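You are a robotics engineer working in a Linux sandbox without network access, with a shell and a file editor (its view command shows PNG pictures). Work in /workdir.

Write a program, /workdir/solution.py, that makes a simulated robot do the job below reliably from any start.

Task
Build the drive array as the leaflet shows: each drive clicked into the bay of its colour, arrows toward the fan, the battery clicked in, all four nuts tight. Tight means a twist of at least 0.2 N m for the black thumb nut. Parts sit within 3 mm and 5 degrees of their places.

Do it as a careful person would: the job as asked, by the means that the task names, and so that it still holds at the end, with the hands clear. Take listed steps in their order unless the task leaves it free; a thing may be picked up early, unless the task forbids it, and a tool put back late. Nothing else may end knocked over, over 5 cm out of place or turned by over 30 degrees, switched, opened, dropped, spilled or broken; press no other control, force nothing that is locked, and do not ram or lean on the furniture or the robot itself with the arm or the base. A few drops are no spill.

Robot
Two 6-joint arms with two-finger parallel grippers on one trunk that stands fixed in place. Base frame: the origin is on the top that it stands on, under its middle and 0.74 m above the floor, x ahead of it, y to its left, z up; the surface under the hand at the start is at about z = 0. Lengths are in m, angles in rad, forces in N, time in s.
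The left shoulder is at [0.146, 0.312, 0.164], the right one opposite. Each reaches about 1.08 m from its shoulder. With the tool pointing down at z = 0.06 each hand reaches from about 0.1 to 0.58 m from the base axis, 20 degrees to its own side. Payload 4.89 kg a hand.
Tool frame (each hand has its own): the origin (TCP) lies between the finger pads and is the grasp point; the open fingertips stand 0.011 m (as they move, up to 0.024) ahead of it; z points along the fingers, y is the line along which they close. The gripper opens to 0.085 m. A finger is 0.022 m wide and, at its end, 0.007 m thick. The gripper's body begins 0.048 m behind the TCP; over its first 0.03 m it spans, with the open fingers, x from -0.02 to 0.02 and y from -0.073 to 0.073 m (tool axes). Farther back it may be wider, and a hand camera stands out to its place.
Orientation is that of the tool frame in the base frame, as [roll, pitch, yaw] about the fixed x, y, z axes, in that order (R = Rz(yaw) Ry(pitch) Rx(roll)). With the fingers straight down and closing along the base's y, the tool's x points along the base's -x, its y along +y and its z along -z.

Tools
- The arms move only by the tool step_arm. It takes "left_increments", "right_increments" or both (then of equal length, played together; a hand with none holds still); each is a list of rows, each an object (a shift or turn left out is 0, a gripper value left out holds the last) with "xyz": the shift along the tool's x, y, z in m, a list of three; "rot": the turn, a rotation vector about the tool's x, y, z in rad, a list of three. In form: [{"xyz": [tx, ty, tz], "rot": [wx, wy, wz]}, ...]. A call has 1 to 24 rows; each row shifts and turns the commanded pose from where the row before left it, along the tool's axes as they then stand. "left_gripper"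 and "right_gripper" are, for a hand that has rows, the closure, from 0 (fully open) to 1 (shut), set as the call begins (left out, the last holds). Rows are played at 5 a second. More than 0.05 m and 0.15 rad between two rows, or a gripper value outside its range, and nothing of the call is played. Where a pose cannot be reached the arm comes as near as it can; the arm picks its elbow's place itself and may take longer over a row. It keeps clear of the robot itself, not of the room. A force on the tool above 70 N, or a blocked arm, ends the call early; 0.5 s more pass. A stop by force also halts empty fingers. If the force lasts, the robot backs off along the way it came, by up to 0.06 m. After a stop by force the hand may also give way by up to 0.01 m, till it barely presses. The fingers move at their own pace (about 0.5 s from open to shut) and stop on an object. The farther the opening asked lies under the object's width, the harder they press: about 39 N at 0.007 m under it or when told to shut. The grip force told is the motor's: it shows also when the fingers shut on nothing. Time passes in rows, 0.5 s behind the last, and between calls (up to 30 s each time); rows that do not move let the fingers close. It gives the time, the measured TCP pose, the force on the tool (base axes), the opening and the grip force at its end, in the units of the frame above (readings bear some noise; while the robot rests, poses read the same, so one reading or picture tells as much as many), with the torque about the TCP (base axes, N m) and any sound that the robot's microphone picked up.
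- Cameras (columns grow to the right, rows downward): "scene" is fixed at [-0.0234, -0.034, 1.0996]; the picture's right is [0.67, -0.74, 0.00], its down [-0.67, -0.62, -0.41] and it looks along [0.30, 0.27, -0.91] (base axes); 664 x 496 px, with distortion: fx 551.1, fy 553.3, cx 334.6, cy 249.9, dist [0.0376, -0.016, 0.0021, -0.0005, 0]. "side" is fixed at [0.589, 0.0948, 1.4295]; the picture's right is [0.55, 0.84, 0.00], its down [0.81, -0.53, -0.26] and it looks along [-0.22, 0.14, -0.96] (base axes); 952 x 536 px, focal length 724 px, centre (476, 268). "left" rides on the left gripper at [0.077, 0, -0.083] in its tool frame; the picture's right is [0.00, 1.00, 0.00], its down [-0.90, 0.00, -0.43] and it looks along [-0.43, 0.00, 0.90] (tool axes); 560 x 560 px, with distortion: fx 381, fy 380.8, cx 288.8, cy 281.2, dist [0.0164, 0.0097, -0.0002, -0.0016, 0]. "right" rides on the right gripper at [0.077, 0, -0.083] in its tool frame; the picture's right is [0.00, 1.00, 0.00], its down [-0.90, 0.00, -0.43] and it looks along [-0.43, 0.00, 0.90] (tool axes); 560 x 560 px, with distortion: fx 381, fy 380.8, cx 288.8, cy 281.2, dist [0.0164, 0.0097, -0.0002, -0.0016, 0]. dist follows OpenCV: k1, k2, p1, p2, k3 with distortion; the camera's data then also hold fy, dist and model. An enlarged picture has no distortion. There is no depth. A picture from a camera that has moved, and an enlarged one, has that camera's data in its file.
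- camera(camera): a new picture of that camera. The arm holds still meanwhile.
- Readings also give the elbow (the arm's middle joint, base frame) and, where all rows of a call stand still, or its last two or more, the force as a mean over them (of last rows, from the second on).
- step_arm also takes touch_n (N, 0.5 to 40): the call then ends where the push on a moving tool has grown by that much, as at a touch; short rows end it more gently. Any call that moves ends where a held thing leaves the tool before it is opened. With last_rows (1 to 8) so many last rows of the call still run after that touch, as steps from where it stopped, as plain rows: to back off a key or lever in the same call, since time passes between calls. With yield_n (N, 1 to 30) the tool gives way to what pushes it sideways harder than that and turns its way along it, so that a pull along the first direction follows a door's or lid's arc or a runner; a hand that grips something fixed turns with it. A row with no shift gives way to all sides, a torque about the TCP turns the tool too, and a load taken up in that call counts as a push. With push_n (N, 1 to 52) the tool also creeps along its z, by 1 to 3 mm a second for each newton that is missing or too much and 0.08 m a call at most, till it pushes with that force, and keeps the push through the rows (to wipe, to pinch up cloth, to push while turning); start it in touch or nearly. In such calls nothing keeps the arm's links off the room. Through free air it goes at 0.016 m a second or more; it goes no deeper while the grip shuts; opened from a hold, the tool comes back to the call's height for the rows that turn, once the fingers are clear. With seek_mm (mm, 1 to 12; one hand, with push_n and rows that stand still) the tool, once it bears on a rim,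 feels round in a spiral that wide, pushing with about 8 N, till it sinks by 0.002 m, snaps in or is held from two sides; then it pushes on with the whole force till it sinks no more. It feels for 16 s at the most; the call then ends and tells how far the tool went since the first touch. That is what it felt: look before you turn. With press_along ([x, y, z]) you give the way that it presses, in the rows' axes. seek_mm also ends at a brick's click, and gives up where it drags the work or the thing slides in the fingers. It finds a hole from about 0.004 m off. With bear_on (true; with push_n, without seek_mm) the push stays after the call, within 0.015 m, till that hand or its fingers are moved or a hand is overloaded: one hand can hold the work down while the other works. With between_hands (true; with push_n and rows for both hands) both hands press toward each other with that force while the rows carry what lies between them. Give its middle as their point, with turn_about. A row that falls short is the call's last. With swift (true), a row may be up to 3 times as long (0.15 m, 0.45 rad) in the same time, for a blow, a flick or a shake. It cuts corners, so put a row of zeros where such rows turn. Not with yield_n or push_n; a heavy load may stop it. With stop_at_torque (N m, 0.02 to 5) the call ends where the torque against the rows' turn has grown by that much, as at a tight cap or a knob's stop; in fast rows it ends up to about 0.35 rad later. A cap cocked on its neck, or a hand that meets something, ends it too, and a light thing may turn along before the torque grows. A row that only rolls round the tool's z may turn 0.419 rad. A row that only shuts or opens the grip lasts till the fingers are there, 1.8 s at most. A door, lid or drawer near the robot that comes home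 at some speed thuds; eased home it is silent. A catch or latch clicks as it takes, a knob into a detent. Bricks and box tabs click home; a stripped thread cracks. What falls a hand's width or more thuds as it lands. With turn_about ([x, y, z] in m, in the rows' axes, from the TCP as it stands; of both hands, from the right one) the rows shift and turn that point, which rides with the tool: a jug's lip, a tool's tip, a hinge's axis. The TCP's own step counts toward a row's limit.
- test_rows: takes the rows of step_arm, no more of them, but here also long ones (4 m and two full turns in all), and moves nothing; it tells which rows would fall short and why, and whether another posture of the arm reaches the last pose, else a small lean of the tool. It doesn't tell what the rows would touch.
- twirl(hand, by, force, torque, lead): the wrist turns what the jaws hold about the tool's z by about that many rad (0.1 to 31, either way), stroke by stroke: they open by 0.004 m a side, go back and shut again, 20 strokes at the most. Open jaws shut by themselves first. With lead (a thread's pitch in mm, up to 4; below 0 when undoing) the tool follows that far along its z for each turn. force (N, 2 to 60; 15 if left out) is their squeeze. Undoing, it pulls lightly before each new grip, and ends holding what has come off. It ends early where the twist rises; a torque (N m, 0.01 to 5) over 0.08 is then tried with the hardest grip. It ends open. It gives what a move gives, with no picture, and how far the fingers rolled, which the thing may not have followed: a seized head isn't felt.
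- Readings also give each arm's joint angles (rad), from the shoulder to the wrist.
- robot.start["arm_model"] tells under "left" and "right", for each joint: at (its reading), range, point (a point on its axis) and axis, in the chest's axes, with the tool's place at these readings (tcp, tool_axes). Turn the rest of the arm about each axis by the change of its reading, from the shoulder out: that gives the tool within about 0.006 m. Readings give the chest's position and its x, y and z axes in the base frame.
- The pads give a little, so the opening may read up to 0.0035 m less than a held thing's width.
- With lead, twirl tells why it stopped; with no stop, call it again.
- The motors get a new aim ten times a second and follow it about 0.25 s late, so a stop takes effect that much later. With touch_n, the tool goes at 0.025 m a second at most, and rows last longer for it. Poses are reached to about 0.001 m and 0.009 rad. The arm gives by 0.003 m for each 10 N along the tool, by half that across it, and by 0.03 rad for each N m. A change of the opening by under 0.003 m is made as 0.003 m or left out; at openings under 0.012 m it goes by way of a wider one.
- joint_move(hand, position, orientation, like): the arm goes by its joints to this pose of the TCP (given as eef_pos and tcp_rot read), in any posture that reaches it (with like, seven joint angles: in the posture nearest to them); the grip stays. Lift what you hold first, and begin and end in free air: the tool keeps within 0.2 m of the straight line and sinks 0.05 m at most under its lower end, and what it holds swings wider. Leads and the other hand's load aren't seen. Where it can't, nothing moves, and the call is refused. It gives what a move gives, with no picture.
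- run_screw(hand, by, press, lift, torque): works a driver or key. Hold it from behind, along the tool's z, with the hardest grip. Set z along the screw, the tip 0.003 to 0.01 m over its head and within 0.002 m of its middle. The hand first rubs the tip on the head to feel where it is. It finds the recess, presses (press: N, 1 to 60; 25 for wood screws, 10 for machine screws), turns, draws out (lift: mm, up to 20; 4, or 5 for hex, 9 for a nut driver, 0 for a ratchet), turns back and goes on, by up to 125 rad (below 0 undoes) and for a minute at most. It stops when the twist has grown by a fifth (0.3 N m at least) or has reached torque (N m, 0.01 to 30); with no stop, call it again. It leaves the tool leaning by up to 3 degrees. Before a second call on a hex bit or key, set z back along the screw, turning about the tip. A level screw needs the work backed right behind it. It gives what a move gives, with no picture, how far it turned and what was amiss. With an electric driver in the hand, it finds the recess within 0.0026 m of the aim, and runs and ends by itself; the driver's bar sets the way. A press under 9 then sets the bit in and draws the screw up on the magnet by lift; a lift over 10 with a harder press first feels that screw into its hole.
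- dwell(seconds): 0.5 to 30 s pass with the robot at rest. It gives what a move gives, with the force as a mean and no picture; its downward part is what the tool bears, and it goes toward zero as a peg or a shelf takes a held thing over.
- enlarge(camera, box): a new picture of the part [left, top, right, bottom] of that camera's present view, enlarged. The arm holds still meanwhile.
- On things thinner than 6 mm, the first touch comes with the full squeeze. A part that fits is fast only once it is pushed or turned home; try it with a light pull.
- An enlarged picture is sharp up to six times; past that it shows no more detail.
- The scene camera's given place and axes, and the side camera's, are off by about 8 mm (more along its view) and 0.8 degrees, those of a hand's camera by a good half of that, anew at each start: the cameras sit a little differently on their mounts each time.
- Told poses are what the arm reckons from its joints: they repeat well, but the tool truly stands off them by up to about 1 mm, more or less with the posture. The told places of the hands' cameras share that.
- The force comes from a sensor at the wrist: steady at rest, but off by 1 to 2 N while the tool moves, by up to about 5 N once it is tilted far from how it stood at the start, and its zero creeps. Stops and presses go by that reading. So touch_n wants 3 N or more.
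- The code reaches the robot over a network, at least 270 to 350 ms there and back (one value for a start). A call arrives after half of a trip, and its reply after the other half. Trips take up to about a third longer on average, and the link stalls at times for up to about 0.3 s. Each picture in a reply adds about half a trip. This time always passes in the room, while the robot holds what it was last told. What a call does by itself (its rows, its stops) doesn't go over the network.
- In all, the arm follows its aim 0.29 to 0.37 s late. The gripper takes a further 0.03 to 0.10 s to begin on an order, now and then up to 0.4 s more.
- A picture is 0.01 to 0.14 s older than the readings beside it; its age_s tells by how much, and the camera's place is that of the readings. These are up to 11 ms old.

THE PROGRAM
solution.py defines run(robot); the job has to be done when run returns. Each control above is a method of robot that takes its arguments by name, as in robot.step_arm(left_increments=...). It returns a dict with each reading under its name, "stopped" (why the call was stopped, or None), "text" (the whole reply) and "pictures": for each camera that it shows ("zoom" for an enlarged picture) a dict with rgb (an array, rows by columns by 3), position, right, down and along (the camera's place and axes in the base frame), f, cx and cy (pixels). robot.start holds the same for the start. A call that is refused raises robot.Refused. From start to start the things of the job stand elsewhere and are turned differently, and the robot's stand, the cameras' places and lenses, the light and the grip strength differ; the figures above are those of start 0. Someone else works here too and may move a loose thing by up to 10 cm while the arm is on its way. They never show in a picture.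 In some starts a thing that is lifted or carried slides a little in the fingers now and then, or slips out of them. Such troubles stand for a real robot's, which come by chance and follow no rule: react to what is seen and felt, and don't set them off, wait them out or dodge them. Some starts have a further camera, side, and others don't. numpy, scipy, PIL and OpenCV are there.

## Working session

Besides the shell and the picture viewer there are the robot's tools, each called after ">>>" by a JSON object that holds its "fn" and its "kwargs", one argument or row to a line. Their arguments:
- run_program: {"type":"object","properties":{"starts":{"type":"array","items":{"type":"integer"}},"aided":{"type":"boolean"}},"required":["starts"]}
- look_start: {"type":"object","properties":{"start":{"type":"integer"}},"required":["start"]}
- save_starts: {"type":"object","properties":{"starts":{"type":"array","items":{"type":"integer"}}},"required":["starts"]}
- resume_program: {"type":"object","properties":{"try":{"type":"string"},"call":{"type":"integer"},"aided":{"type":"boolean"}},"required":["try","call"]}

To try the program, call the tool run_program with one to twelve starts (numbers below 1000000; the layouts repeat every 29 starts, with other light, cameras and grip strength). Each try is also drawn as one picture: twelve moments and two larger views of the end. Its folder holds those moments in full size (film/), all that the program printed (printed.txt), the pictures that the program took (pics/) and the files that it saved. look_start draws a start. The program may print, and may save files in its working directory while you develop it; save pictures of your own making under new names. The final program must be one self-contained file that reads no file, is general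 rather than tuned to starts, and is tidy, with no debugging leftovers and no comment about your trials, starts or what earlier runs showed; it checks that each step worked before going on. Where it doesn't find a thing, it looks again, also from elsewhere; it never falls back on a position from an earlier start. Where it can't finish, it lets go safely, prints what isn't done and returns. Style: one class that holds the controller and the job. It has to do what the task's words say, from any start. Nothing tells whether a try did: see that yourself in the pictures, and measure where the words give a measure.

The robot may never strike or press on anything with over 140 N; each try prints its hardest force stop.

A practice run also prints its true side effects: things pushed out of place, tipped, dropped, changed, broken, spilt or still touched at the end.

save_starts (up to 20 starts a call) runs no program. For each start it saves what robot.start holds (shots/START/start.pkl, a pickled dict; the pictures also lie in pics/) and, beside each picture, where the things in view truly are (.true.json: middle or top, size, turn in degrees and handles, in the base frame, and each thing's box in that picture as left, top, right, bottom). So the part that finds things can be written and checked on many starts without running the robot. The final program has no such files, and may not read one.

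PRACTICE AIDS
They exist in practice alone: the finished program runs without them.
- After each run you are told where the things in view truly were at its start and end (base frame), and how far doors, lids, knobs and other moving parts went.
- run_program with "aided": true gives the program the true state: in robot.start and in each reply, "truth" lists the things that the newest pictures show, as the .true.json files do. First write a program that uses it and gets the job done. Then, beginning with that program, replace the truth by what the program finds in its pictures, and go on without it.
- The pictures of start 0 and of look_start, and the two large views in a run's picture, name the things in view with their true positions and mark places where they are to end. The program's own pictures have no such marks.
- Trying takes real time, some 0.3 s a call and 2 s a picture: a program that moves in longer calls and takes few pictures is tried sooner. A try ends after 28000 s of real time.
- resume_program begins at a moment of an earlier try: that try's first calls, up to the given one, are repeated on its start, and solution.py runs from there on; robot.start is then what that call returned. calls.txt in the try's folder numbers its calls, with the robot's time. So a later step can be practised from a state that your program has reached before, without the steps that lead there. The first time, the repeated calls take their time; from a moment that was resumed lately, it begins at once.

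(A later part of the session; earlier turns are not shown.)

```bash
cd /workdir; cat src/a_head.py
```

```text
"""Builds the drive array: battery and drives, fan and filter, sleeves, top plate, thumb nuts."""
import contextlib
import itertools
from types import SimpleNamespace as Record

import cv2
import numpy as np
from scipy import ndimage
from scipy.optimize import least_squares
from scipy.spatial import KDTree
from scipy.spatial.transform import Rotation

HANDS = ('right', 'left')
UP = np.array([0.0, 0.0, 1.0])
OPEN = 0.085
LIFT = 0.035  # clears rack, holder and pegs

# The kit, in metres. The chassis frame lies in the middle of its top, with y toward the battery bay.
BOARD_TOP, DECK, BAY_DEPTH, POST_TOP = 0.009, 0.045, 0.026, 0.101
CHASSIS = (0.125, 0.270, 0.036)
POSTS = [(x, y) for y in (0.122, -0.122) for x in (-0.05, 0.05)]
BAYS = {'battery': 0.110, 'red': 0.074, 'yellow': 0.041, 'green': 0.008, 'blue': -0.025,
        'fan': -0.064, 'filter': -0.099}
DRIVES = ('red', 'yellow', 'green', 'blue')
LABEL, LABEL_X = (0.0153, 0.0223), 0.0515
SIZES = {'battery': (0.050, 0.020, 0.072), 'fan': (0.080, 0.025, 0.098), 'filter': (0.080, 0.012, 0.106),
         'sleeve': (0.016, 0.016, 0.086), 'nut': (0.027, 0.027, 0.016), 'plate': (0.125, 0.270, 0.003),
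         **{colour: (0.076, 0.013, 0.104) for colour in DRIVES}}
ROUND, CLICKING = ('sleeve', 'nut'), ('battery', *DRIVES)
HANDLE, HANDLE_TOP = (0.016, 0.108, 0.009), 0.040
# The leaflet's order. The red drive would bar the fingers' way to the battery bay, so it waits for the battery.
STEPS = (('battery', 'yellow', 'blue', 'green'), ('red',), ('fan', 'filter'), ('sleeve',) * 4, ('plate',), ('nut',) * 4)
NUT_TORQUE, PITCH_MM = 0.3, 1.0
# Hue and its spread in degrees, and the least saturation.
HUES = {'red': (0, 12, 0.45), 'yellow': (52, 10, 0.5), 'green': (128, 28, 0.35), 'blue': (226, 20, 0.35), 'battery': (25, 7, 0.68)}
FAINT = 0.012  # the contrast per pixel of an edge that is barely seen
CELL = 0.0015  # the grain of maps of the table


# ---------------------------------------------------------------- poses

def pose(position=(0, 0, 0), rotvec=(0, 0, 0)):
    T = np.eye(4)
    T[:3, :3] = Rotation.from_rotvec(rotvec).as_matrix()
    T[:3, 3] = position
    return T


def spin(angle):
    return pose(rotvec=(0, 0, angle))


def lean(angle):
    return pose(rotvec=(0, angle, 0))


def shifted(T, shift):
    return pose(shift) @ T


def raised(T, height):
    return shifted(T, UP * height)


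def inverse(T):
    return np.linalg.inv(T)


def apply(T, points):
    return np.asarray(points, float) @ np.swapaxes(T[..., :3, :3], -1, -2) + (T[:3, 3] if T.ndim == 2 else T[:, None, :3, 3])


def step_between(A, B):
    """Shift and rotation vector that take pose A to pose B, in A's axes."""
    D = inverse(A) @ B
    return D[..., :3, 3], Rotation.from_matrix(D[..., :3, :3]).as_rotvec()


def unit(v):
    return v / np.maximum(np.linalg.norm(v, axis=-1, keepdims=True), 1e-12)


def dot(a, b):
    return np.einsum('...i,...i->...', a, b)


def heading(T):
    return np.arctan2(T[1, 0], T[0, 0])


def slant(T):
    """Angle between a pose's z axis and the vertical, whichever way up."""
    return np.arccos(min(1.0, abs(T[2, 2])))


def levelled(T, height):
    return pose((*T[:2, 3], height)) @ spin(heading(T))


DOWN = lean(np.pi)
QUARTER_TURNS = np.pi / 2 * np.array([(0, 1, 0), (1, 0, 0), (0, -1, 0), (-1, 0, 0)])


# ---------------------------------------------------------------- the arms' geometry

def read_arm(model, chest):
    """Link lengths and limits of one arm, from the model that the robot tells."""
    point, axis, limit = (np.array(model[key]) for key in ('point', 'axis', 'range'))
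    wrist = abs((point[6] - point[5]) @ axis[5])
    return Record(base=point[0] + chest, offset=(point[5] - point[0]) @ axis[1],
                  upper=np.linalg.norm(np.cross(point[3] - point[1], axis[1])),
                  fore=np.linalg.norm(point[4] - point[3]), wrist=wrist,
                  tool=np.sqrt(np.sum((model['tcp'] - point[5]) ** 2) - wrist ** 2),
                  low=np.array([-2.0, limit[1, 0], 0.25, -1.3, 0.5, limit[6, 0]]) + 0.05,
                  high=np.array([2.0, limit[1, 1], limit[3, 1], 1.3, np.pi - 0.5, limit[6, 1]]) - 0.05)


def arm_plane(angle):
    zero = np.zeros_like(angle)
    return np.stack([np.cos(angle), np.sin(angle), zero], -1), np.stack([-np.sin(angle), np.cos(angle), zero], -1)


def posture_for(arm, T):
    """Elbow-up angles (heading, shoulder, elbow, wrist pitch, wrist side, roll) for tool poses; NaN out of reach."""
    x, z = T[..., :3, 0], T[..., :3, 2]
    w = T[..., :3, 3] - arm.tool * z - arm.base
    with np.errstate(invalid='ignore'):
        turn = np.arctan2(w[..., 1], w[..., 0]) - np.arcsin(arm.offset / np.hypot(w[..., 0], w[..., 1]))
        out, across = arm_plane(turn)
        link = unit(np.cross(z, across))
        pitch = np.arctan2(-link[..., 2], dot(link, out))
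        a, b = dot(w, out) - arm.wrist * np.cos(pitch), w[..., 2] + arm.wrist * np.sin(pitch)
        elbow = np.arccos((a * a + b * b - arm.upper ** 2 - arm.fore ** 2) / (2 * arm.upper * arm.fore))
        shoulder = np.arctan2(a, b) - np.arctan2(arm.fore * np.sin(elbow), arm.upper + arm.fore * np.cos(elbow))
        roll = np.arctan2(-dot(x, np.cross(z, link)), -dot(x, link))
        return np.stack([turn, shoulder, elbow, pitch, np.arccos(dot(z, across)), roll], -1)


def skeleton(arm, q):
    """Tool poses and link capsules (end, end, radius) for rows of postures."""
    turn, shoulder, elbow, pitch, side, roll = np.atleast_2d(q).T[..., None]
    out, across = arm_plane(turn[:, 0])
    inward = np.sign(arm.offset) * across
    base = arm.base + 0 * out
    bend = base + arm.upper * (np.sin(shoulder) * out + np.cos(shoulder) * UP)
    end = bend + arm.fore * (np.sin(shoulder + elbow) * out + np.cos(shoulder + elbow) * UP)
    link = np.cos(pitch) * out - np.sin(pitch) * UP
    z = np.cos(side) * across - np.sin(side) * (np.sin(pitch) * out + np.cos(pitch) * UP)
    x = -np.cos(roll) * link - np.sin(roll) * np.cross(z, link)
    first = end + arm.offset * across
    second = first + arm.wrist * link
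    T = np.tile(np.eye(4), (len(out), 1, 1))
    T[:, :3] = np.stack([x, np.cross(z, x), z, second + arm.tool * z], -1)
    capsules = [(base - 0.1 * UP, base + 0.02 * UP, 0.075), (base + 0.125 * inward, bend + 0.125 * inward, 0.088),
                (bend, end, 0.058), (end - 0.013 * inward, first, 0.05), (first, second, 0.05), (second - 0.01 * z, second + 0.1 * z, 0.048)]
    return T, capsules


def finger_lead(gap):
    """How far the fingertips stand ahead of the TCP at this opening."""
    return np.sqrt(0.0575 ** 2 - (gap / 2 - 0.0056) ** 2) - 0.033


def hand_balls(gap):
    """Balls (x, y, z, radius) in the tool frame that cover the fingers, the gripper's body and the camera."""
    tip, half = finger_lead(gap), gap / 2
    balls = [(0.082, 0, -0.097, 0.032), (0.05, 0, -0.11, 0.025), (0, 0, -0.12, 0.042), (0, 0, -0.085, 0.04)]
    for s in (-1, 1):
        balls += [(x, s * (half + 0.0037), tip - h, 0.0038) for x in (-0.0075, 0, 0.0075) for h in (0.0035, 0.0105)]
        balls += [(x, s * (half + y), tip - 0.0005, 0.0005) for x in (-0.0105, 0.0105) for y in (0.0005, 0.0065)]
        balls += [(x, s * (half + 0.0065), tip - h, 0.0068) for x in (-0.0055, 0.0055) for h in (0.022, 0.032)]
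        balls += [(x, s * (half + 0.016), tip - 0.05, 0.012) for x in (-0.008, 0.008)]
        balls += [(0, s * (0.036 + half * 0.4), -0.058, 0.022), (0, s * 0.015, -0.068, 0.022)]
    return np.array(balls)


def box_gaps(points, boxes):
    """Signed distance from each point to the nearest of the boxes (pose, size)."""
    frames = inverse(np.array([T for T, _ in boxes]))
    local = points @ frames[:, :3, :3].reshape(-1, 3).T
    d = np.abs(local.reshape(*points.shape[:-1], -1, 3) + frames[:, :3, 3]) - np.array([size for _, size in boxes]) / 2
    return (np.linalg.norm(np.maximum(d, 0), axis=-1) + np.minimum(d.max(-1), 0)).min(-1)


def capsule_gaps(points, capsules):
    """Distance from each point (rows, n, 3) to the nearest of the capsules."""
    gaps = []
    for a, b, radius in capsules:
        a, span = a[:, None], (b - a)[:, None]
        along = np.clip(dot(points - a, span) / dot(span, span), 0, 1)
        gaps.append(np.linalg.norm(points - a - along[..., None] * span, axis=-1) - radius)
    return np.min(gaps, 0)


def capsule_balls(capsules):
    """Centres (rows, n, 3) and radii of balls strung along capsules."""
    centres, radii = [], []
    for a, b, radius in capsules:
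        count = int(np.nanmax(np.linalg.norm(b - a, axis=-1), initial=0) / 0.04) + 2
        centres += [a + (b - a) * t for t in np.linspace(0, 1, count)]
        radii += [radius] * count
    return np.stack(centres, 1), np.array(radii)


def snapped(T):
    """The nearest pose that the arm can be aimed at: whole millimetres and half degrees."""
    angles = np.round(Rotation.from_matrix(T[:3, :3]).as_euler('xyz', degrees=True) * 2) / 2
    return pose(np.round(T[:3, 3], 3), Rotation.from_euler('xyz', angles, degrees=True).as_rotvec())


def line(A, B, stride=0.045, turn=0.135):
    """Poses in equal steps from A to B, A left out."""
    shift, rotvec = step_between(A, B)
    count = int(max(np.linalg.norm(shift) / stride, np.linalg.norm(rotvec) / turn) - 1e-6) + 1
    return [A @ pose(shift * k / count, rotvec * k / count) for k in range(1, count + 1)]


def through(poses):
    return [T for A, B in zip(poses, poses[1:]) for T in line(A, B)]


def column_over(arm, T):
    """T and poses ever higher over it, drawn in toward the shoulder where the arm is nearly stretched."""
    poses, inward = [T], unit((arm.base - T[:3, 3]) * (1, 1, 0))
    for step in (0.02, 0.02, 0.03, 0.03, 0.03, 0.03, 0.04, 0.045, 0.045):
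        higher = raised(poses[-1], step)
        poses.append(higher if posture_for(arm, higher)[2] > arm.low[2] + 0.1 else shifted(higher, step * inward))
    return poses


def sweep(arm, start, end):
    """Tool poses, each a row apart, as the joints turn evenly from one posture to another."""
    share = np.linspace(0, 1, 61)
    T = skeleton(arm, start + share[:, None] * (end - start))[0]
    shift, rotvec = step_between(T[:-1], T[1:])
    rows = np.r_[0, np.cumsum(np.maximum(np.linalg.norm(shift, axis=1) / 0.045, np.linalg.norm(rotvec, axis=1) / 0.135))]
    share = np.interp(np.linspace(0, rows[-1], int(rows[-1]) + 2)[1:], rows, share)
    return list(skeleton(arm, start + share[:, None] * (end - start))[0])


def rows_along(start, poses):
    shifts, turns = step_between(np.array([start, *poses[:-1]]), np.array(poses))
    return [{'xyz': shift.round(7).tolist(), 'rot': turn.round(7).tolist()} for shift, turn in zip(shifts, turns)]


def part_boxes(kind, T):
    """The boxes (pose, size) that a part fills."""
    if kind != 'plate':
        return [(T, SIZES[kind])]
    return [(T, SIZES[kind]), (T @ pose((0, 0, HANDLE_TOP / 2 - 0.0015)), (*HANDLE[:2], HANDLE_TOP))]


def boxes_of(parts):
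    return [box for part in parts for box in part_boxes(part.kind, part.pose)]


def box_points(T, size):
    """Points over a box, no more than 2 cm apart."""
    spans = [np.linspace(-s / 2, s / 2, int(s / 0.02) + 2) for s in size]
    return apply(T, list(itertools.product(*spans)))


def slab(x, y, top):
    """A box that stands on the table and spans these ranges."""
    return pose((np.mean(x), np.mean(y), 0)), (np.ptp(x), np.ptp(y), 2 * top)


def square(centre, half):
    return np.array([centre[:2] - half, centre[:2] + half])


def apart(A, B):
    """Distance and angle between two poses."""
    return [np.linalg.norm(step) for step in step_between(A, B)]


def backed(T, distance):
    """Tool poses drawn back as nearly upward as they can go without the fingers shifting along their closing line."""
    moved, closing = np.array(T), T[..., :3, 1]
    moved[..., :3, 3] += distance * unit(UP - closing * closing[..., 2:])
    return moved


def make_grips(kind, tilts, depths, edgewise=False):
    """Ways to hold a part. A tilt is the fingers' angle to its axis; a depth is how far their tips pass a point 12 mm inside it."""
    frame, size = np.eye(4), np.array(SIZES[kind])
    if kind == 'plate':
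        frame, size = pose((0, 0, HANDLE_TOP - 0.0135)), np.array([*HANDLE[:2], 0.024])
    if kind == 'plate' or edgewise:
        frame, size = frame @ spin(np.pi / 2), size[[1, 0, 2]]
    width, grips = size[1], []
    for yaw, tilt, (rank, depth), spare in itertools.product((0, np.pi), np.radians(tilts), enumerate(depths), (0.012, 0.007)):
        turn = spin(yaw) @ lean(np.pi + tilt)
        anchor = -np.sign(turn[:3, 2]) * (np.abs(turn[:3, 2]) > 0.64) * np.maximum(size / 2 - 0.012, 0)
        grips.append(Record(pose=frame @ pose(anchor) @ turn @ pose((0, 0, depth - finger_lead(width))), width=width,
                            gap=min(width + spare, OPEN), cost=0.25 * rank + 0.15 * (spare < 0.01)))
    return grips


def nut_grips(tilts, asides, depths):
    """Ways to hold a nut by its rim: the fingers' angle to its axis, and how far their tips stand aside of its middle and pass it."""
    width, rim, grips = 0.026, np.linspace(-0.004, 0.008, 13)[:, None] * UP, []
    for yaw, tilt, aside, depth, spare in itertools.product((0, np.pi), np.radians(tilts), asides, depths, (0.012, 0.007)):
        T = pose(rim.mean(0)) @ spin(yaw) @ lean(np.pi + tilt) @ pose((aside, 0, depth - finger_lead(width)))
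        across, _, along = apply(inverse(T), rim).T
        hold = np.mean((np.abs(across) < 0.009) & (along < finger_lead(width) - 0.002))
        if hold > 0.25:
            grips.append(Record(pose=T, width=width, gap=width + spare, cost=1.3 - hold - 50 * depth + 20 * abs(aside) + 0.15 * (spare < 0.01)))
    return grips


def seating_grips(kind):
    """The grips in which a part can be put into its place."""
    if kind == 'nut':
        return nut_grips([0], [0], (0.007, 0.0045, 0.002, 0))
    tilts = [0] if kind == 'plate' else [0, -8, 8, -15, 15, -22, 22, -30, 30, -38, 38]
    return make_grips(kind, tilts, (0.008,) if kind == 'plate' else (0.011, 0.005))


def turning_grips(kind, tilts=range(-165, 180, 15)):
    """The grips in which a part can be lifted to be set down another way up."""
    if kind == 'plate':
        return seating_grips(kind)
    if kind == 'nut':
        return nut_grips(tilts, (0, -0.003, 0.003, -0.006, 0.006), (0.007, 0.005, 0.0035, 0.002, 0.0005))
    edgewise = make_grips(kind, tilts, (0.006, 0, -0.004, -0.007), edgewise=True) if kind in BAYS else []
    return make_grips(kind, tilts, (0.005, 0.001, -0.003)) + edgewise


def lying(kind):
    """The turns that lay a part on one of its sides."""
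    return {'plate': [], 'sleeve': [lean(np.pi / 2)], 'nut': [lean(np.pi / 2)]}.get(kind, [pose(rotvec=turn) for turn in QUARTER_TURNS])


def alike(kind, T):
    """Poses that a part's symmetry makes the same as T, as far as they offer other grips."""
    if kind not in ROUND:
        return [T]
    level = T @ spin(np.arctan2(T[2, 1], T[2, 0]))
    if kind == 'nut':
        return [(T if slant(T) < 0.1 else level) @ spin(k * np.pi / 6) for k in range(6)]
    return [T @ spin(k * np.pi / 8) for k in range(8)] if slant(T) < 0.3 else [level, level @ lean(np.pi)]


def is_entered(kind, offset, depth):
    """Whether a part that stands off its place by this offset has gone into its bay or onto its posts."""
    return (np.hypot(*offset[:2, 3]) < 0.004 and -0.004 < offset[2, 3] < depth - 0.002 and offset[2, 2] > 0.99 and
            (kind in ROUND or offset[0, 0] > 0.99))


def is_home(kind, offset):
    """Whether a part that stands off its place by this offset sits there. A sleeve's height shows only roughly from above."""
    corners = apply(offset, [(*post, 0) for post in POSTS])[:, 2]
    return (np.hypot(*offset[:2, 3]) < 0.0028 and offset[2, 3] < (0.009 if kind == 'sleeve' else 0.0028) and slant(offset) < 0.07 and
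            (kind != 'plate' or np.ptp(corners) < 0.0022))


def load_points(kind, in_hand):
    return np.concatenate([box_points(*box) for box in part_boxes(kind, in_hand)])
```

```bash
cd /workdir; cat src/c_motion.py
```

```text
class DriveArrayJob:
    """The controller for both arms, and the job that they do. A step that goes wrong raises RuntimeError and is tried anew."""

    def __init__(self, robot):
        self.robot = robot
        self.now = robot.start
        chest = np.array(self.now['chest position'])
        self.arms = {hand: read_arm(self.now['arm_model'][hand], chest) for hand in HANDS}
        self.aim = {hand: snapped(self.tool(hand)) for hand in HANDS}
        self.lens = {hand: self.now['pictures'][hand] for hand in HANDS}
        self.mount = {hand: inverse(self.tool(hand)) @ told_pose(self.lens[hand]) for hand in HANDS}
        self.correction = {hand: np.eye(4) for hand in HANDS}
        self.hand = HANDS[0]
        self.bench = None  # the frame on the table under the chassis, as it first stood
        self.chassis = None
        self.unseen = 0.2  # below this height there may be things that have not been looked at
        self.parts = []
        self.decoys = []  # sightings that a close look did not bear out
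        self.shunned = []  # tool poses at which a grip came to nothing
        self.trail = []  # where the working hand has set out from
        self.held = None
        self.heard = ''

    # ------------------------------------------------------------ moving

    def tool(self, hand=None):
        hand = hand or self.hand
        return pose(self.now[hand + '_eef_pos'], Rotation.from_euler('xyz', self.now[hand + '_tcp_rot']).as_rotvec())

    def opening(self):
        return self.now[self.hand + '_finger_gap']

    def note(self, reply):
        """Takes in a move's reply, and raises if the held part has left the fingers."""
        self.now = reply
        self.heard += ' '.join(text for text in reply['text'].split('\n') if text.startswith('heard'))
        if self.held:
            self.held.pose = self.tool() @ self.held.in_hand
            if self.opening() < self.held.grip.width - 0.004:
                self.held.support, self.held, self.aim[self.hand] = 0, None, self.tool()
                raise RuntimeError('it slipped out of the fingers')

    def follow(self, poses, gap=None, rest=2, **options):
        """Plays the poses and then some still rows. False if a touch or the arm's limits ended it early."""
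        hand = self.hand
        poses = list(poses) or [self.aim[hand]]
        poses += [poses[-1]] * rest
        if gap is not None:
            options[hand + '_gripper'] = float(np.clip(1 - gap / OPEN, 0, 1))
        for first in range(0, len(poses), 24):
            start, chunk = self.aim[hand], poses[first:first + 24]
            reply = self.robot.step_arm(**{hand + '_increments': rows_along(start, chunk)}, **options)
            self.aim[hand] = chunk[-1]
            self.note(reply)
            if 'as much as was asked' in self.now['text']:
                way = unit(chunk[-1][:3, 3] - start[:3, 3])
                self.aim[hand] = shifted(chunk[-1], way * dot(way, self.tool()[:3, 3] - chunk[-1][:3, 3]))
                return False
            give = 0.005 + 0.0004 * np.linalg.norm(self.now[hand + '_force'])
            short = rest and first + 24 >= len(poses) and apart(self.tool(), chunk[-1])[0] > give
            if short or self.now['stopped'] or 'out of reach' in self.now['text']:
                self.play([{}, {}])
                return False
        return True

    def play(self, rows, **options):
        """Plays rows whose end the robot decides, and goes on from there."""
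        self.note(self.robot.step_arm(**{self.hand + '_increments': rows}, **options))
        self.aim[self.hand] = self.tool()

    def glide(self, goal, stride=0.045, **options):
        return self.follow(line(self.aim[self.hand], goal, stride), **options)

    def rise(self, height, **options):
        return self.glide(raised(self.aim[self.hand], height), **options)

    def settle(self, goal, point=(0, 0, 0)):
        """Brings a point of the tool to where it would be at the goal, as exactly as the arm can be aimed."""
        for _ in range(3):
            lag = inverse(self.aim[self.hand]) @ self.tool()
            wanted, aims = goal @ inverse(lag), []
            for roll, pitch in itertools.product(np.radians([0, -0.5, 0.5]), repeat=2):
                turned = snapped(wanted @ pose(rotvec=(roll, pitch, 0)))
                aims.append(snapped(shifted(turned, apply(goal, point) - apply(turned @ lag, point))))
            errors = [np.hypot(np.linalg.norm((apply(T, point) - apply(goal, point)) * (1, 1, 0.3)), 0.02 * apart(T, goal)[1])
                      for T in [aim @ lag for aim in aims] + [self.tool()]]
            if errors[-1] < min(errors[:-1]) + 0.00015:
                return
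            if not self.glide(aims[np.argmin(errors[:-1])], stride=0.02):
                raise RuntimeError('the hand cannot get to its place')

    def fixtures(self):
        """The boxes of the drive rack, the fan holder and the chassis' body."""
        stands = slab((-0.037, 0.062), (0.159, 0.321), 0.022), slab((0.097, 0.2), (-0.275, -0.17), 0.023)
        return [(self.bench @ T, size) for T, size in stands] + [(self.chassis @ pose((0, 0, -CHASSIS[2] / 2)), CHASSIS)]

    def floors(self):
        """The boxes of the table, the kit's board and the board next to it."""
        boards = slab((-0.072, 0.217), (-0.34, 0.34), BOARD_TOP), slab((-0.072, 0.217), (-1.1, -0.367), BOARD_TOP)
        return [(pose((0.3, 0, -0.1)), (2, 3, 0.2))] + [(self.bench @ T, size) for T, size in boards]

    def standing(self, without=None):
        """The boxes of all that stands on the floors: camera pole, other work, wall, leaflet, pegs, posts and parts."""
        boxes = [slab((-0.12, 0.05), (-0.045, 0.045), 0.075), slab((-0.26, -0.08), (-0.04, 0.04), 1.2), (pose((-0.12, 0.01, 0.87)), (0.14,) * 3)]
        if self.bench is None:
            return boxes
        room = [slab((-0.072, 0.217), (-1.1, -0.56), 0.06), slab((0.25, 0.46), (-0.95, -0.05), 0.03), slab((0.44, 0.64), (-1.5, 1.5), 1.5),
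                (pose((0.36, 0.19, 0.11), (0, 0.54, 0)), (0.08, 0.45, 0.31))]
        room += [(pose((x, y, 0)), (0.006, 0.006, 0.06)) for x in (-0.0325, 0.0325) for y in (-0.19, -0.245)]
        boxes += [(self.bench @ T, size) for T, size in room] + self.fixtures()
        boxes += [(self.chassis @ pose((x, y, POST_TOP / 2)), (0.006, 0.006, POST_TOP)) for x, y in POSTS]
        return boxes + boxes_of([part for part in self.parts if part is not without and part.support > 0.55])

    def obstacles(self, without=None):
        return self.standing(without) + (self.floors() if self.bench is not None else [])

    def parked(self, hand):
        """The posture in which an arm is folded back out of the other's way."""
        return np.array([-0.9 if hand == 'left' else 0.9, -0.3, 0.65, 0, np.pi / 2, 0])

    def clearance(self, hand, poses, gap, boxes, load=None):
        """For each tool pose, by how much the arm clears the boxes and the robot, beyond the margins it needs."""
        arm, other = self.arms[hand], HANDS[hand == HANDS[0]]
        q = posture_for(arm, np.array(poses))
        spare = np.full(len(q), -1.0)
        with np.errstate(invalid='ignore'):
            inside = np.all((q > arm.low) & (q < arm.high), axis=1)
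        if not inside.any():
            return spare
        T, capsules = skeleton(arm, q[inside])
        balls = hand_balls(gap)
        gripper, radii = apply(T, balls[:, :3]), balls[:, 3]
        links, link_radii = capsule_balls(capsules[1:])
        wrist, wrist_radii = capsule_balls(capsules[3:])
        resting = posture_for(self.arms[other], self.aim[other]) if hand == self.hand else self.parked(other)
        idle, neighbour = skeleton(self.arms[other], resting)
        neighbour.append((apply(idle, [(0.02, 0, -0.12)])[0], apply(idle, [(0, 0, -0.03)])[0], 0.1))
        body = neighbour + capsules[:2]
        gaps = [box_gaps(gripper, boxes) - radii - np.where(radii > 0.01, 0.005, 0.001), box_gaps(links, boxes) - link_radii - 0.005,
                capsule_gaps(gripper, body) - radii - 0.012, capsule_gaps(wrist, body) - wrist_radii - 0.012,
                capsule_gaps(links, neighbour) - link_radii - 0.012, gripper[..., 2] - radii - self.unseen]
        if load is not None:
            load = apply(T, load)
            gaps += [box_gaps(load, boxes) - 0.009, capsule_gaps(load, body) - 0.005]
        spare[inside] = np.concatenate(gaps, axis=1).min(1)
        return spare

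    def route(self, hand, start, goal, gap, boxes, load=None):
        """Poses that lead up from the start, over and down to the goal; None if there is no clear way."""
        arm, ends = self.arms[hand], []
        for T in (start, goal):
            column = column_over(arm, T)
            bare = self.clearance(hand, column, gap, boxes)
            reached = np.minimum.accumulate(bare) >= (min(0, bare[0]) - 0.003 if T is start else -0.002)
            loaded = self.clearance(hand, column, gap, boxes, load)
            if T is start:
                hemmed = np.clip(loaded[reached].max(), -0.02, 0)
            ends.append([column[:k + 1] for k in np.flatnonzero(reached & (loaded >= (hemmed if T is start else 0)))])
        pairs = sorted(itertools.product(*ends), key=lambda pair: pair[0][-1][2, 3] + pair[1][-1][2, 3])
        for margin, (up, down) in itertools.product((0.012, 0), pairs):
            qa, qb = posture_for(arm, np.array([up[-1], down[-1]]))
            over = sweep(arm, qa, qb)
            close = skeleton(arm, np.linspace(qa, qb, 3 * len(over) + 2))[0]
            gone, left = (np.minimum(1, np.linalg.norm(close[:, :3, 3] - T[:3, 3], axis=1) / 0.08) for T in (up[-1], down[-1]))
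            if np.all(self.clearance(hand, close, gap, boxes, load) >= margin * np.minimum(gone, left) + hemmed * (1 - gone) - 1e-4):
                return through(up) + up[-1:] + over + down[-1:] + through(down[::-1])
        return None

    def reachable(self, poses):
        """Asks the robot whether it would follow these poses from where it is."""
        picked = [poses[k] for k in np.unique(np.linspace(len(poses) - 1, 0, 24).round().astype(int))]
        reply = self.robot.test_rows(**{self.hand + '_increments': rows_along(self.aim[self.hand], picked)})
        return 'fall short' not in reply['text']

    def travel(self, goal, gap=None):
        """Takes the hand, with what it holds, to a pose by a clear way. False if there is none."""
        load = load_points(self.held.kind, self.held.in_hand) if self.held else None
        poses = self.route(self.hand, self.aim[self.hand], snapped(goal), gap or self.opening(), self.obstacles(self.held), load)
        if poses is None or not self.reachable(poses):
            return False
        self.trail.append(self.aim[self.hand])
        return self.follow(poses, gap)

    def withdraw(self):
        """Raises the hand from where it starts and draws it back from the wall."""
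        x, _, z = self.aim[self.hand][:3, 3]
        self.rise(0.42 - z, rest=0)
        self.glide(shifted(self.aim[self.hand], (min(0, 0.48 - x), 0, 0.06)), rest=0)

    def use(self, hand):
        """Makes this the working hand, with the other arm folded back, if need be by the way that it came."""
        if hand != self.hand:
            folded = skeleton(self.arms[self.hand], self.parked(self.hand))[0][0]
            if not (self.travel(folded) or any(self.travel(T) and self.travel(folded) for T in self.trail[:-6:-1])):
                raise RuntimeError(f'the {self.hand} arm finds no way to fold back')
            self.hand, self.trail = hand, []

    def change_hands(self):
        self.use(HANDS[self.hand == HANDS[0]])

    # ------------------------------------------------------------ choosing how to take a part, and where to

    def seats(self, kind):
        """The free poses, in the chassis frame, that count as a part's place, and how deep it goes in there."""
        height, sleeve = SIZES[kind][2], SIZES['sleeve'][2]
        if kind in BAYS:
            return [pose((0, BAYS[kind], height / 2 - BAY_DEPTH)) @ spin(yaw) for yaw in (0, np.pi)[:1 if kind in DRIVES else 2]], BAY_DEPTH
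        if kind == 'plate':
            return [pose((0, 0, sleeve + height / 2)) @ spin(yaw) for yaw in (0, np.pi)], POST_TOP - sleeve
        floor = 0 if kind == 'sleeve' else sleeve + SIZES['plate'][2]
        taken = [tuple(part.seat[:2, 3]) for part in self.parts if part.kind == kind and part.seat is not None]
        return [pose((*post, floor + height / 2)) @ spin(yaw) for post in POSTS if post not in taken
                for yaw in np.arange(8) * np.pi / 4], POST_TOP - floor

    def crowd(self, part):
        """The boxes that a loose part should keep away from: what stands, what may be a nut, and the arms' feet."""
        doubts = boxes_of(other for other in self.parts + self.decoys if other is not part and other.kind == 'nut')
        return self.standing(part) + doubts + [(pose(arm.base), (0.4, 0.4, 1)) for arm in self.arms.values()]

    def resting_places(self, part, stances):
        """Poses in which a part may be set down on a free, flat spot."""
        spots = [(x, y, 0) for x in (-0.13, -0.17) for y in np.arange(-0.28, 0.1, 0.02)]
        spots = apply(self.bench, spots + [(x, y, BOARD_TOP) for x in (0.125, 0.15) for y in np.arange(-0.12, 0.29, 0.02)])
        crowd = self.crowd(part)
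        best = distinct([(min(free, 0.07) - 0.02 * np.linalg.norm(spot - part.pose[:3, 3]), pose(spot))
                         for free, spot in zip(box_gaps(spots + 0.01 * UP, crowd), spots) if free > 0.024], 0.06)
        places = [raised(spot, np.abs(stance[2, :3] @ SIZES[part.kind]) / 2 + 0.002) @ spin(yaw) @ stance
                  for _, spot in best[:5] for stance in stances for yaw in np.arange(8) * np.pi / 4]
        return [T for T in places if box_gaps(load_points(part.kind, T), crowd).min() > 0.01 and
                box_gaps(load_points(part.kind, T), self.floors()).min() > 0]

    def can_turn(self, part, T):
        """Whether a hand could take a part that lay at T in a grip that is good for a quarter turn toward upright."""
        grips = [grip for grip in turning_grips(part.kind, (-45, 45) if T[2, 2] > -0.5 else (-150, 150)) if (T @ grip.pose)[2, 2] < -0.4]
        takes = T @ np.array([grip.pose for grip in grips])
        return any(self.clearance(hand, [*takes, *backed(takes, 0.05)], grips[0].gap, self.obstacles(part)).reshape(2, -1).min(0).max() > 0
                   for hand in HANDS)

    def ways(self, part, grips, goals, depth):
        """Yields ways to take the part to one of the goals, clear by the robot's model, the simplest first."""
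        boxes, sources, ways = self.obstacles(part), np.array(alike(part.kind, part.pose)), []
        for hand, grip in itertools.product(HANDS, grips if goals else []):
            takes, puts = sources @ grip.pose, np.array(goals) @ grip.pose
            if takes[:, 2, 2].min() > -0.4 or puts[:, 2, 2].min() > -0.4:
                continue
            spare = self.clearance(hand, [*takes, *backed(takes, 0.02), *backed(takes, self.hover(part))], grip.gap, boxes).reshape(3, -1).min(0)
            if spare.max() < 0:
                continue
            spare = np.minimum(spare, self.clearance(hand, takes, grip.width, boxes))
            room = self.clearance(hand, [*puts, *raised(puts, depth + 0.02)], min(grip.width + 0.007, OPEN), boxes).reshape(2, -1).min(0)
            costs = []
            for poses, free in ((takes, spare), (puts, room)):
                elbow, roll = posture_for(self.arms[hand], poses).T[[2, 5]]
                costs.append((np.where(free < 0, np.inf, 0.5 * np.arccos(-poses[:, 2, 2].clip(-1, 1)) + 0.03 * np.abs(roll) +
                                       20 * np.maximum(0, 0.008 - free) + 2 * np.maximum(0, 0.75 - elbow)), roll))
            again = [sum(np.less(apart(take, old), (0.0025, 0.1)).all() for old in self.shunned) for take in takes]
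            cost = (costs[0][0] + again)[:, None] + costs[1][0] + 0.05 * np.abs(costs[0][1][:, None] - costs[1][1])
            for i, k in zip(*np.unravel_index(np.argsort(cost, axis=None)[:3], cost.shape)):
                if np.isfinite(cost[i, k]):
                    ways.append(Record(cost=cost[i, k] + grip.cost + 0.3 * (hand != self.hand), hand=hand, grip=grip, source=sources[i], goal=k))
        unlike = {}
        for way in sorted(ways, key=lambda way: way.cost):
            unlike.setdefault((way.hand, way.goal, *np.round(5 * (way.source @ way.grip.pose)[:3, :3].ravel())), way)
        for way in list(unlike.values())[:30]:
            take, put = way.source @ way.grip.pose, goals[way.goal] @ way.grip.pose
            carry = self.route(way.hand, raised(take, LIFT), raised(put, depth + 0.02), way.grip.width, boxes,
                               load_points(part.kind, inverse(way.grip.pose)))
            if carry is not None:
                way.path = [take, *carry, put]
                yield way

    def hover(self, part):
        """How far from its grip the hand stops for a last look at a part."""
        return 0.19 if part.kind == 'plate' else 0.05

    def in_reach(self, hand, start, gap, poses):
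        """Makes the hand ready, and tells whether the robot itself finds that it gets to the start and on through the poses."""
        self.use(hand)
        approach = self.route(hand, self.aim[hand], start, gap, self.obstacles())
        return approach is not None and self.reachable(approach + poses[:1]) and self.reachable(approach[::3] + poses)

    def choose(self, part, grips, goals, depth):
        """The simplest way that is in reach, with its hand made ready; None if there is none."""
        ways = itertools.islice(self.ways(part, grips, goals, depth), 12)
        return next((way for way in ways if self.in_reach(way.hand, backed(way.path[0], self.hover(part)), way.grip.gap, way.path)), None)
```

```bash
cd /workdir; cat src/d_look.py
```

```text
    # ------------------------------------------------------------ looking

    def viewpoint(self, point, distance, yaw, tilt):
        """The tool pose from which the camera sees a point, clear of the fingers; tilt 0 looks straight down."""
        mount = self.mount[self.hand]
        turned = spin(yaw) @ DOWN @ lean(np.arcsin(-mount[0, 2]) - tilt)
        return shifted(turned, point - apply(turned @ mount, unit(np.array([0, -0.15, 1])) * distance))

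    def facing(self, point):
        return np.arctan2(*(point - self.arms[self.hand].base)[1::-1])

    def go_and_see(self, viewpoints):
        """Takes the camera to the first of the viewpoints that it can get to."""
        spare = self.clearance(self.hand, viewpoints, OPEN, self.obstacles())
        return any(self.travel(viewpoints[k], OPEN) for k in np.flatnonzero(spare > 0.004)[:6])

    def photo(self, points=None):
        """A view from the working hand's camera, enlarged round the points if any are given."""
        hand, lens = self.hand, self.lens[self.hand]
        extent = np.array(lens['rgb'].shape[1::-1])
        middle, half = extent / 2, extent.min() / 2
        if points is not None:
            seen = apply(inverse(self.tool() @ self.mount[hand] @ self.correction[hand]), points)
            pixels = np.clip(lens['f'] * seen[:, :2] / np.maximum(seen[:, 2:], 0.01) + (lens['cx'], lens['cy']), 0, extent)
            half = np.clip(np.ptp(pixels, axis=0).max() / 2, half / 5, half)
            middle = np.clip((pixels.min(0) + pixels.max(0)) / 2, half, extent - half)
        picture = self.robot.enlarge(camera=hand, box=[int(side) for side in (*(middle - half), *(middle + half))])['pictures']['zoom']
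        tool, balls = told_pose(picture) @ inverse(self.mount[hand]), hand_balls(self.opening())[3:]
        covers = [np.c_[apply(tool, balls[:, :3]), balls[:, 3]]]
        for side, arm in self.arms.items():
            centres, radii = capsule_balls(skeleton(arm, posture_for(arm, self.aim[side]))[1][:2])
            covers.append(np.c_[centres[0], radii * 0.8])
        view = make_view(picture, self.correction[hand], np.concatenate(covers))
        view.tool = tool
        return view

    def surroundings(self, part, margin):
        return np.concatenate([box_points(T, np.add(size, 2 * margin)) for T, size in part_boxes(part.kind, part.pose)])

    def solids(self, without=None):
        """What may hide a part from the camera."""
        known = boxes_of(part for part in self.parts if part is not without and part.sure)
        return [box_solid(*box) for box in self.fixtures() + known]

    def find_chassis(self):
        """Looks along the table for the chassis' colour labels."""
        for distance, y in itertools.product((0.42, 0.5), (0.2, 0.05, 0.35, -0.1, -0.25)):
            point = np.array([0.26, y, DECK])
            if self.go_and_see([self.viewpoint(point, distance, self.facing(point), tilt) for tilt in (0.15, 0.35)]):
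                if found := find_labels(self.photo()):
                    self.chassis, self.bench = found[0], raised(found[0], -DECK)
                    return
        raise RuntimeError('the chassis is not to be seen')

    def calibrate(self):
        """Finds how the camera truly sits on the hand, from views with the labels in different parts of the picture."""
        labels = apply(self.chassis, [(x, y, 0) for x in (-0.07, 0.07) for y in (-0.045, 0.095)])
        stations = [(-1.5, 0.3, 0.3, 0), (-0.8, 0.15, 0.34, 0.11), (0, 0.55, 0.3, 0), (0, 0.15, 0.34, -0.11),
                    (0.8, 0.3, 0.38, 0.12), (1.5, 0.1, 0.28, 0), (1.2, 0.15, 0.34, -0.11)]
        views = []
        for extra in (0, 0.05):
            for turn, tilt, distance, aside in stations:
                yaw = self.facing(labels.mean(0)) + turn + 6 * extra
                point = labels.mean(0) + apply(spin(yaw), (0, aside, 0))
                if self.go_and_see([self.viewpoint(point, distance + extra + back, yaw, t) for back in (0, 0.06) for t in (tilt, 0.45, 0.1)]):
                    views.append(self.photo(labels))
            fit = fit_mount(views)
            if fit and fit[2] < 0.0005:
                self.correction[self.hand], self.chassis, self.bench = fit[0], levelled(fit[1], DECK), levelled(fit[1], 0)
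                return
        raise RuntimeError(f'the {self.hand} camera gets no good views of the chassis')

    def track_chassis(self, view):
        """Brings the chassis' pose up to date from a view; it is not fixed to the board."""
        solids = [box_solid(*box) for box in boxes_of(self.parts)]
        give = (0.002, 0.002, 0.0007, 0.003, 0.003, 0.01)
        score, T = best_fit([view], SHAPES['chassis'], [self.chassis], give, solids, 0.002)
        if score < 0.55:
            starts = [self.chassis @ pose((x, y, 0)) for x, y in itertools.product((-0.005, 0, 0.005), repeat=2)]
            score, T = best_fit([view], SHAPES['chassis'], starts, give, solids, 0.004)
        if score > 0.5:
            self.move_chassis(T)

    def move_chassis(self, T):
        self.chassis = levelled(T, DECK)
        for part in self.parts:
            if part.seat is not None and part is not self.held:
                part.pose = self.chassis @ part.seat

    def survey(self):
        """Views of the whole table."""
        views = []
        for x, y in [(0.13, y) for y in (0.27, 0.09, -0.09, -0.27, -0.42)] + [(-0.1, y) for y in (-0.42, -0.27, -0.09, 0.09, 0.27)]:
            point = apply(self.bench, (x, y, 0))
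            if self.go_and_see([self.viewpoint(point, 0.45, self.facing(point) + turn, tilt) for tilt in (0.1, 0.3, 0.5, 0.7, -0.15)
                                for turn in (0, 1.57, -1.57, 2.6)]):
                views.append(self.photo())
        return views, np.array([self.bench[:2, 3] - (0.36, 0.55), self.bench[:2, 3] + (0.33, 0.43)])

    def views_round(self, point, distance, frame):
        """Views of a point from three sides, enlarged round the frame's points; the other hand helps out where it has to."""
        views = []
        for _ in HANDS:
            side = np.copysign(1, posture_for(self.arms[self.hand], self.aim[self.hand])[5])
            for turn in side * np.array([-1.6, 0, 1.6, 2.6, -2.6]):
                if len(views) < 3 and self.go_and_see([self.viewpoint(point, distance + back, self.facing(point) + turn + extra, tilt)
                                                       for back in (0, 0.07, 0.14) for tilt in (0.5, 0.25, 0.7) for extra in (0, 0.5, -0.5)]):
                    views.append(self.photo(frame))
            if len(views) >= 2:
                break
            self.change_hands()
        return views

    def end_view(self, part):
        """A low view of one end of a lying part, if the camera can get there."""
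        ends = [(apply(part.pose, end * UP * SIZES[part.kind][2] / 2), np.arctan2(*-end * part.pose[1::-1, 2])) for end in (1, -1)]
        viewpoints = [self.viewpoint(point, 0.28, yaw + turn, tilt) for tilt in (0.85, 0.65) for turn in (0, 0.5, -0.5) for point, yaw in ends]
        return [self.photo(self.surroundings(part, 0.02))] if self.go_and_see(viewpoints) else []

    def is_new(self, kind, T):
        """Whether a sighting is clear of the chassis, the parts already known and the decoys."""
        known = self.fixtures()[-1:] + boxes_of(self.parts) + [(decoy.pose, (0.02,) * 3) for decoy in self.decoys if decoy.kind == kind]
        return box_gaps(np.array([(*T[:2, 3], max(T[2, 3], BOARD_TOP))]), known)[0] > 0.004

    def sightings(self, views, area, kind, wanted, solids):
        """Loose parts of a kind that the views show, as (support, pose), the likeliest first."""
        if kind == 'nut':
            found = nut_guesses(views, area, (0, BOARD_TOP), 12)
            for plate in (part for part in self.parts if part.kind == 'plate' and part.seat is not None):
                above = nut_guesses(views, area, (plate.pose[2, 3] + 0.0015,), 8)
                found = [(score, T) for score, T in found if np.any(np.abs(apply(inverse(plate.pose), T[:3, 3])[:2]) > (0.07, 0.14))]
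                found += [(score, T) for score, T in above if np.all(np.abs(apply(inverse(plate.pose), T[:3, 3])[:2]) < (0.065, 0.135))]
            found = [(score - 0.25 * (apply(inverse(self.bench), T[:3, 3])[1] < -0.38), T) for score, T in found if score > 0.3]
            return [(score, T) for score, T in distinct(found, 0.015) if self.is_new(kind, T)][:wanted + 3]
        for anyhow in (False, True):
            found = [(score, T) for score, T in find_parts(views, area, kind, solids, anyhow) if score > 0.45 and self.is_new(kind, T)][:wanted]
            if len(found) == wanted and all(score > 0.57 for score, _ in found):
                break
        return found

    def scan(self, views, area, kinds):
        """Enters the loose parts of these kinds that the views show, in place of those that were thought to be in the area."""
        for kind in kinds:
            self.parts = [part for part in self.parts if part.kind != kind or part.seat is not None or
                          not np.all((part.pose[:2, 3] > area[0]) & (part.pose[:2, 3] < area[1]))]
            wanted = sum(STEPS, ()).count(kind) - sum(part.kind == kind and part.sure for part in self.parts)
            for score, T in self.sightings(views, area, kind, max(wanted, 1), self.solids()) if views else []:
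                self.parts.append(Record(kind=kind, pose=T, seat=None, support=score, sure=kind != 'nut' and score > 0.57 and slant(T) < 0.06))

    def inspect(self, part):
        """Looks closely at a part that may lie any way up. False if it is not there."""
        centre, nut = part.pose[:3, 3], part.kind == 'nut'
        views = self.views_round(centre, 0.2 if nut else 0.3, self.surroundings(part, 0.02))
        if not views:
            return False
        solids = self.solids(part)
        if nut:
            score, T = fit_nut(views, part.pose, solids)
        else:
            give = (0.005, 0.005, 0.005, 0.1, 0.1, 0.1)
            found = [best_fit(views, SHAPES[part.kind], [part.pose], give, solids, 0.004)]
            if found[0][0] < 0.75:
                found += find_parts(views, square(centre, 0.09), part.kind, solids, True)
            score, T = max(found, key=lambda fit: fit[0])
        part.support, part.sure = score, score > (0.68 if nut else 0.6)
        if part.sure:
            part.pose = T
            if part.kind in DRIVES and slant(T) > 0.9:
                views += self.end_view(part)
            part.pose = right_way(views, part.kind, T, solids)
        return part.sure

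    def forget(self, part):
        self.parts = [other for other in self.parts if other is not part]

    def look_again(self, part):
        """Looks for a part round the place where it was last known to be."""
        centre = part.pose[:3, 3] * (1, 1, 0)
        self.forget(part)
        self.scan(self.views_round(centre, 0.4, None), square(centre, 0.16 if part.kind == 'nut' else 0.25), [part.kind])

    def find(self, kind):
        """A loose part of this kind whose pose is known; searches ever more widely for one."""
        for search in range(4):
            if search > 1:
                self.change_hands()
                self.decoys = self.decoys if search == 2 else []
            if search:
                self.scan(*self.survey(), [kind])
            for part in sorted((part for part in self.parts if part.kind == kind and part.seat is None), key=lambda part: part.support < 0.62):
                if part.sure or self.inspect(part):
                    return part
                self.forget(part)
                self.decoys.append(part)
        return None
```

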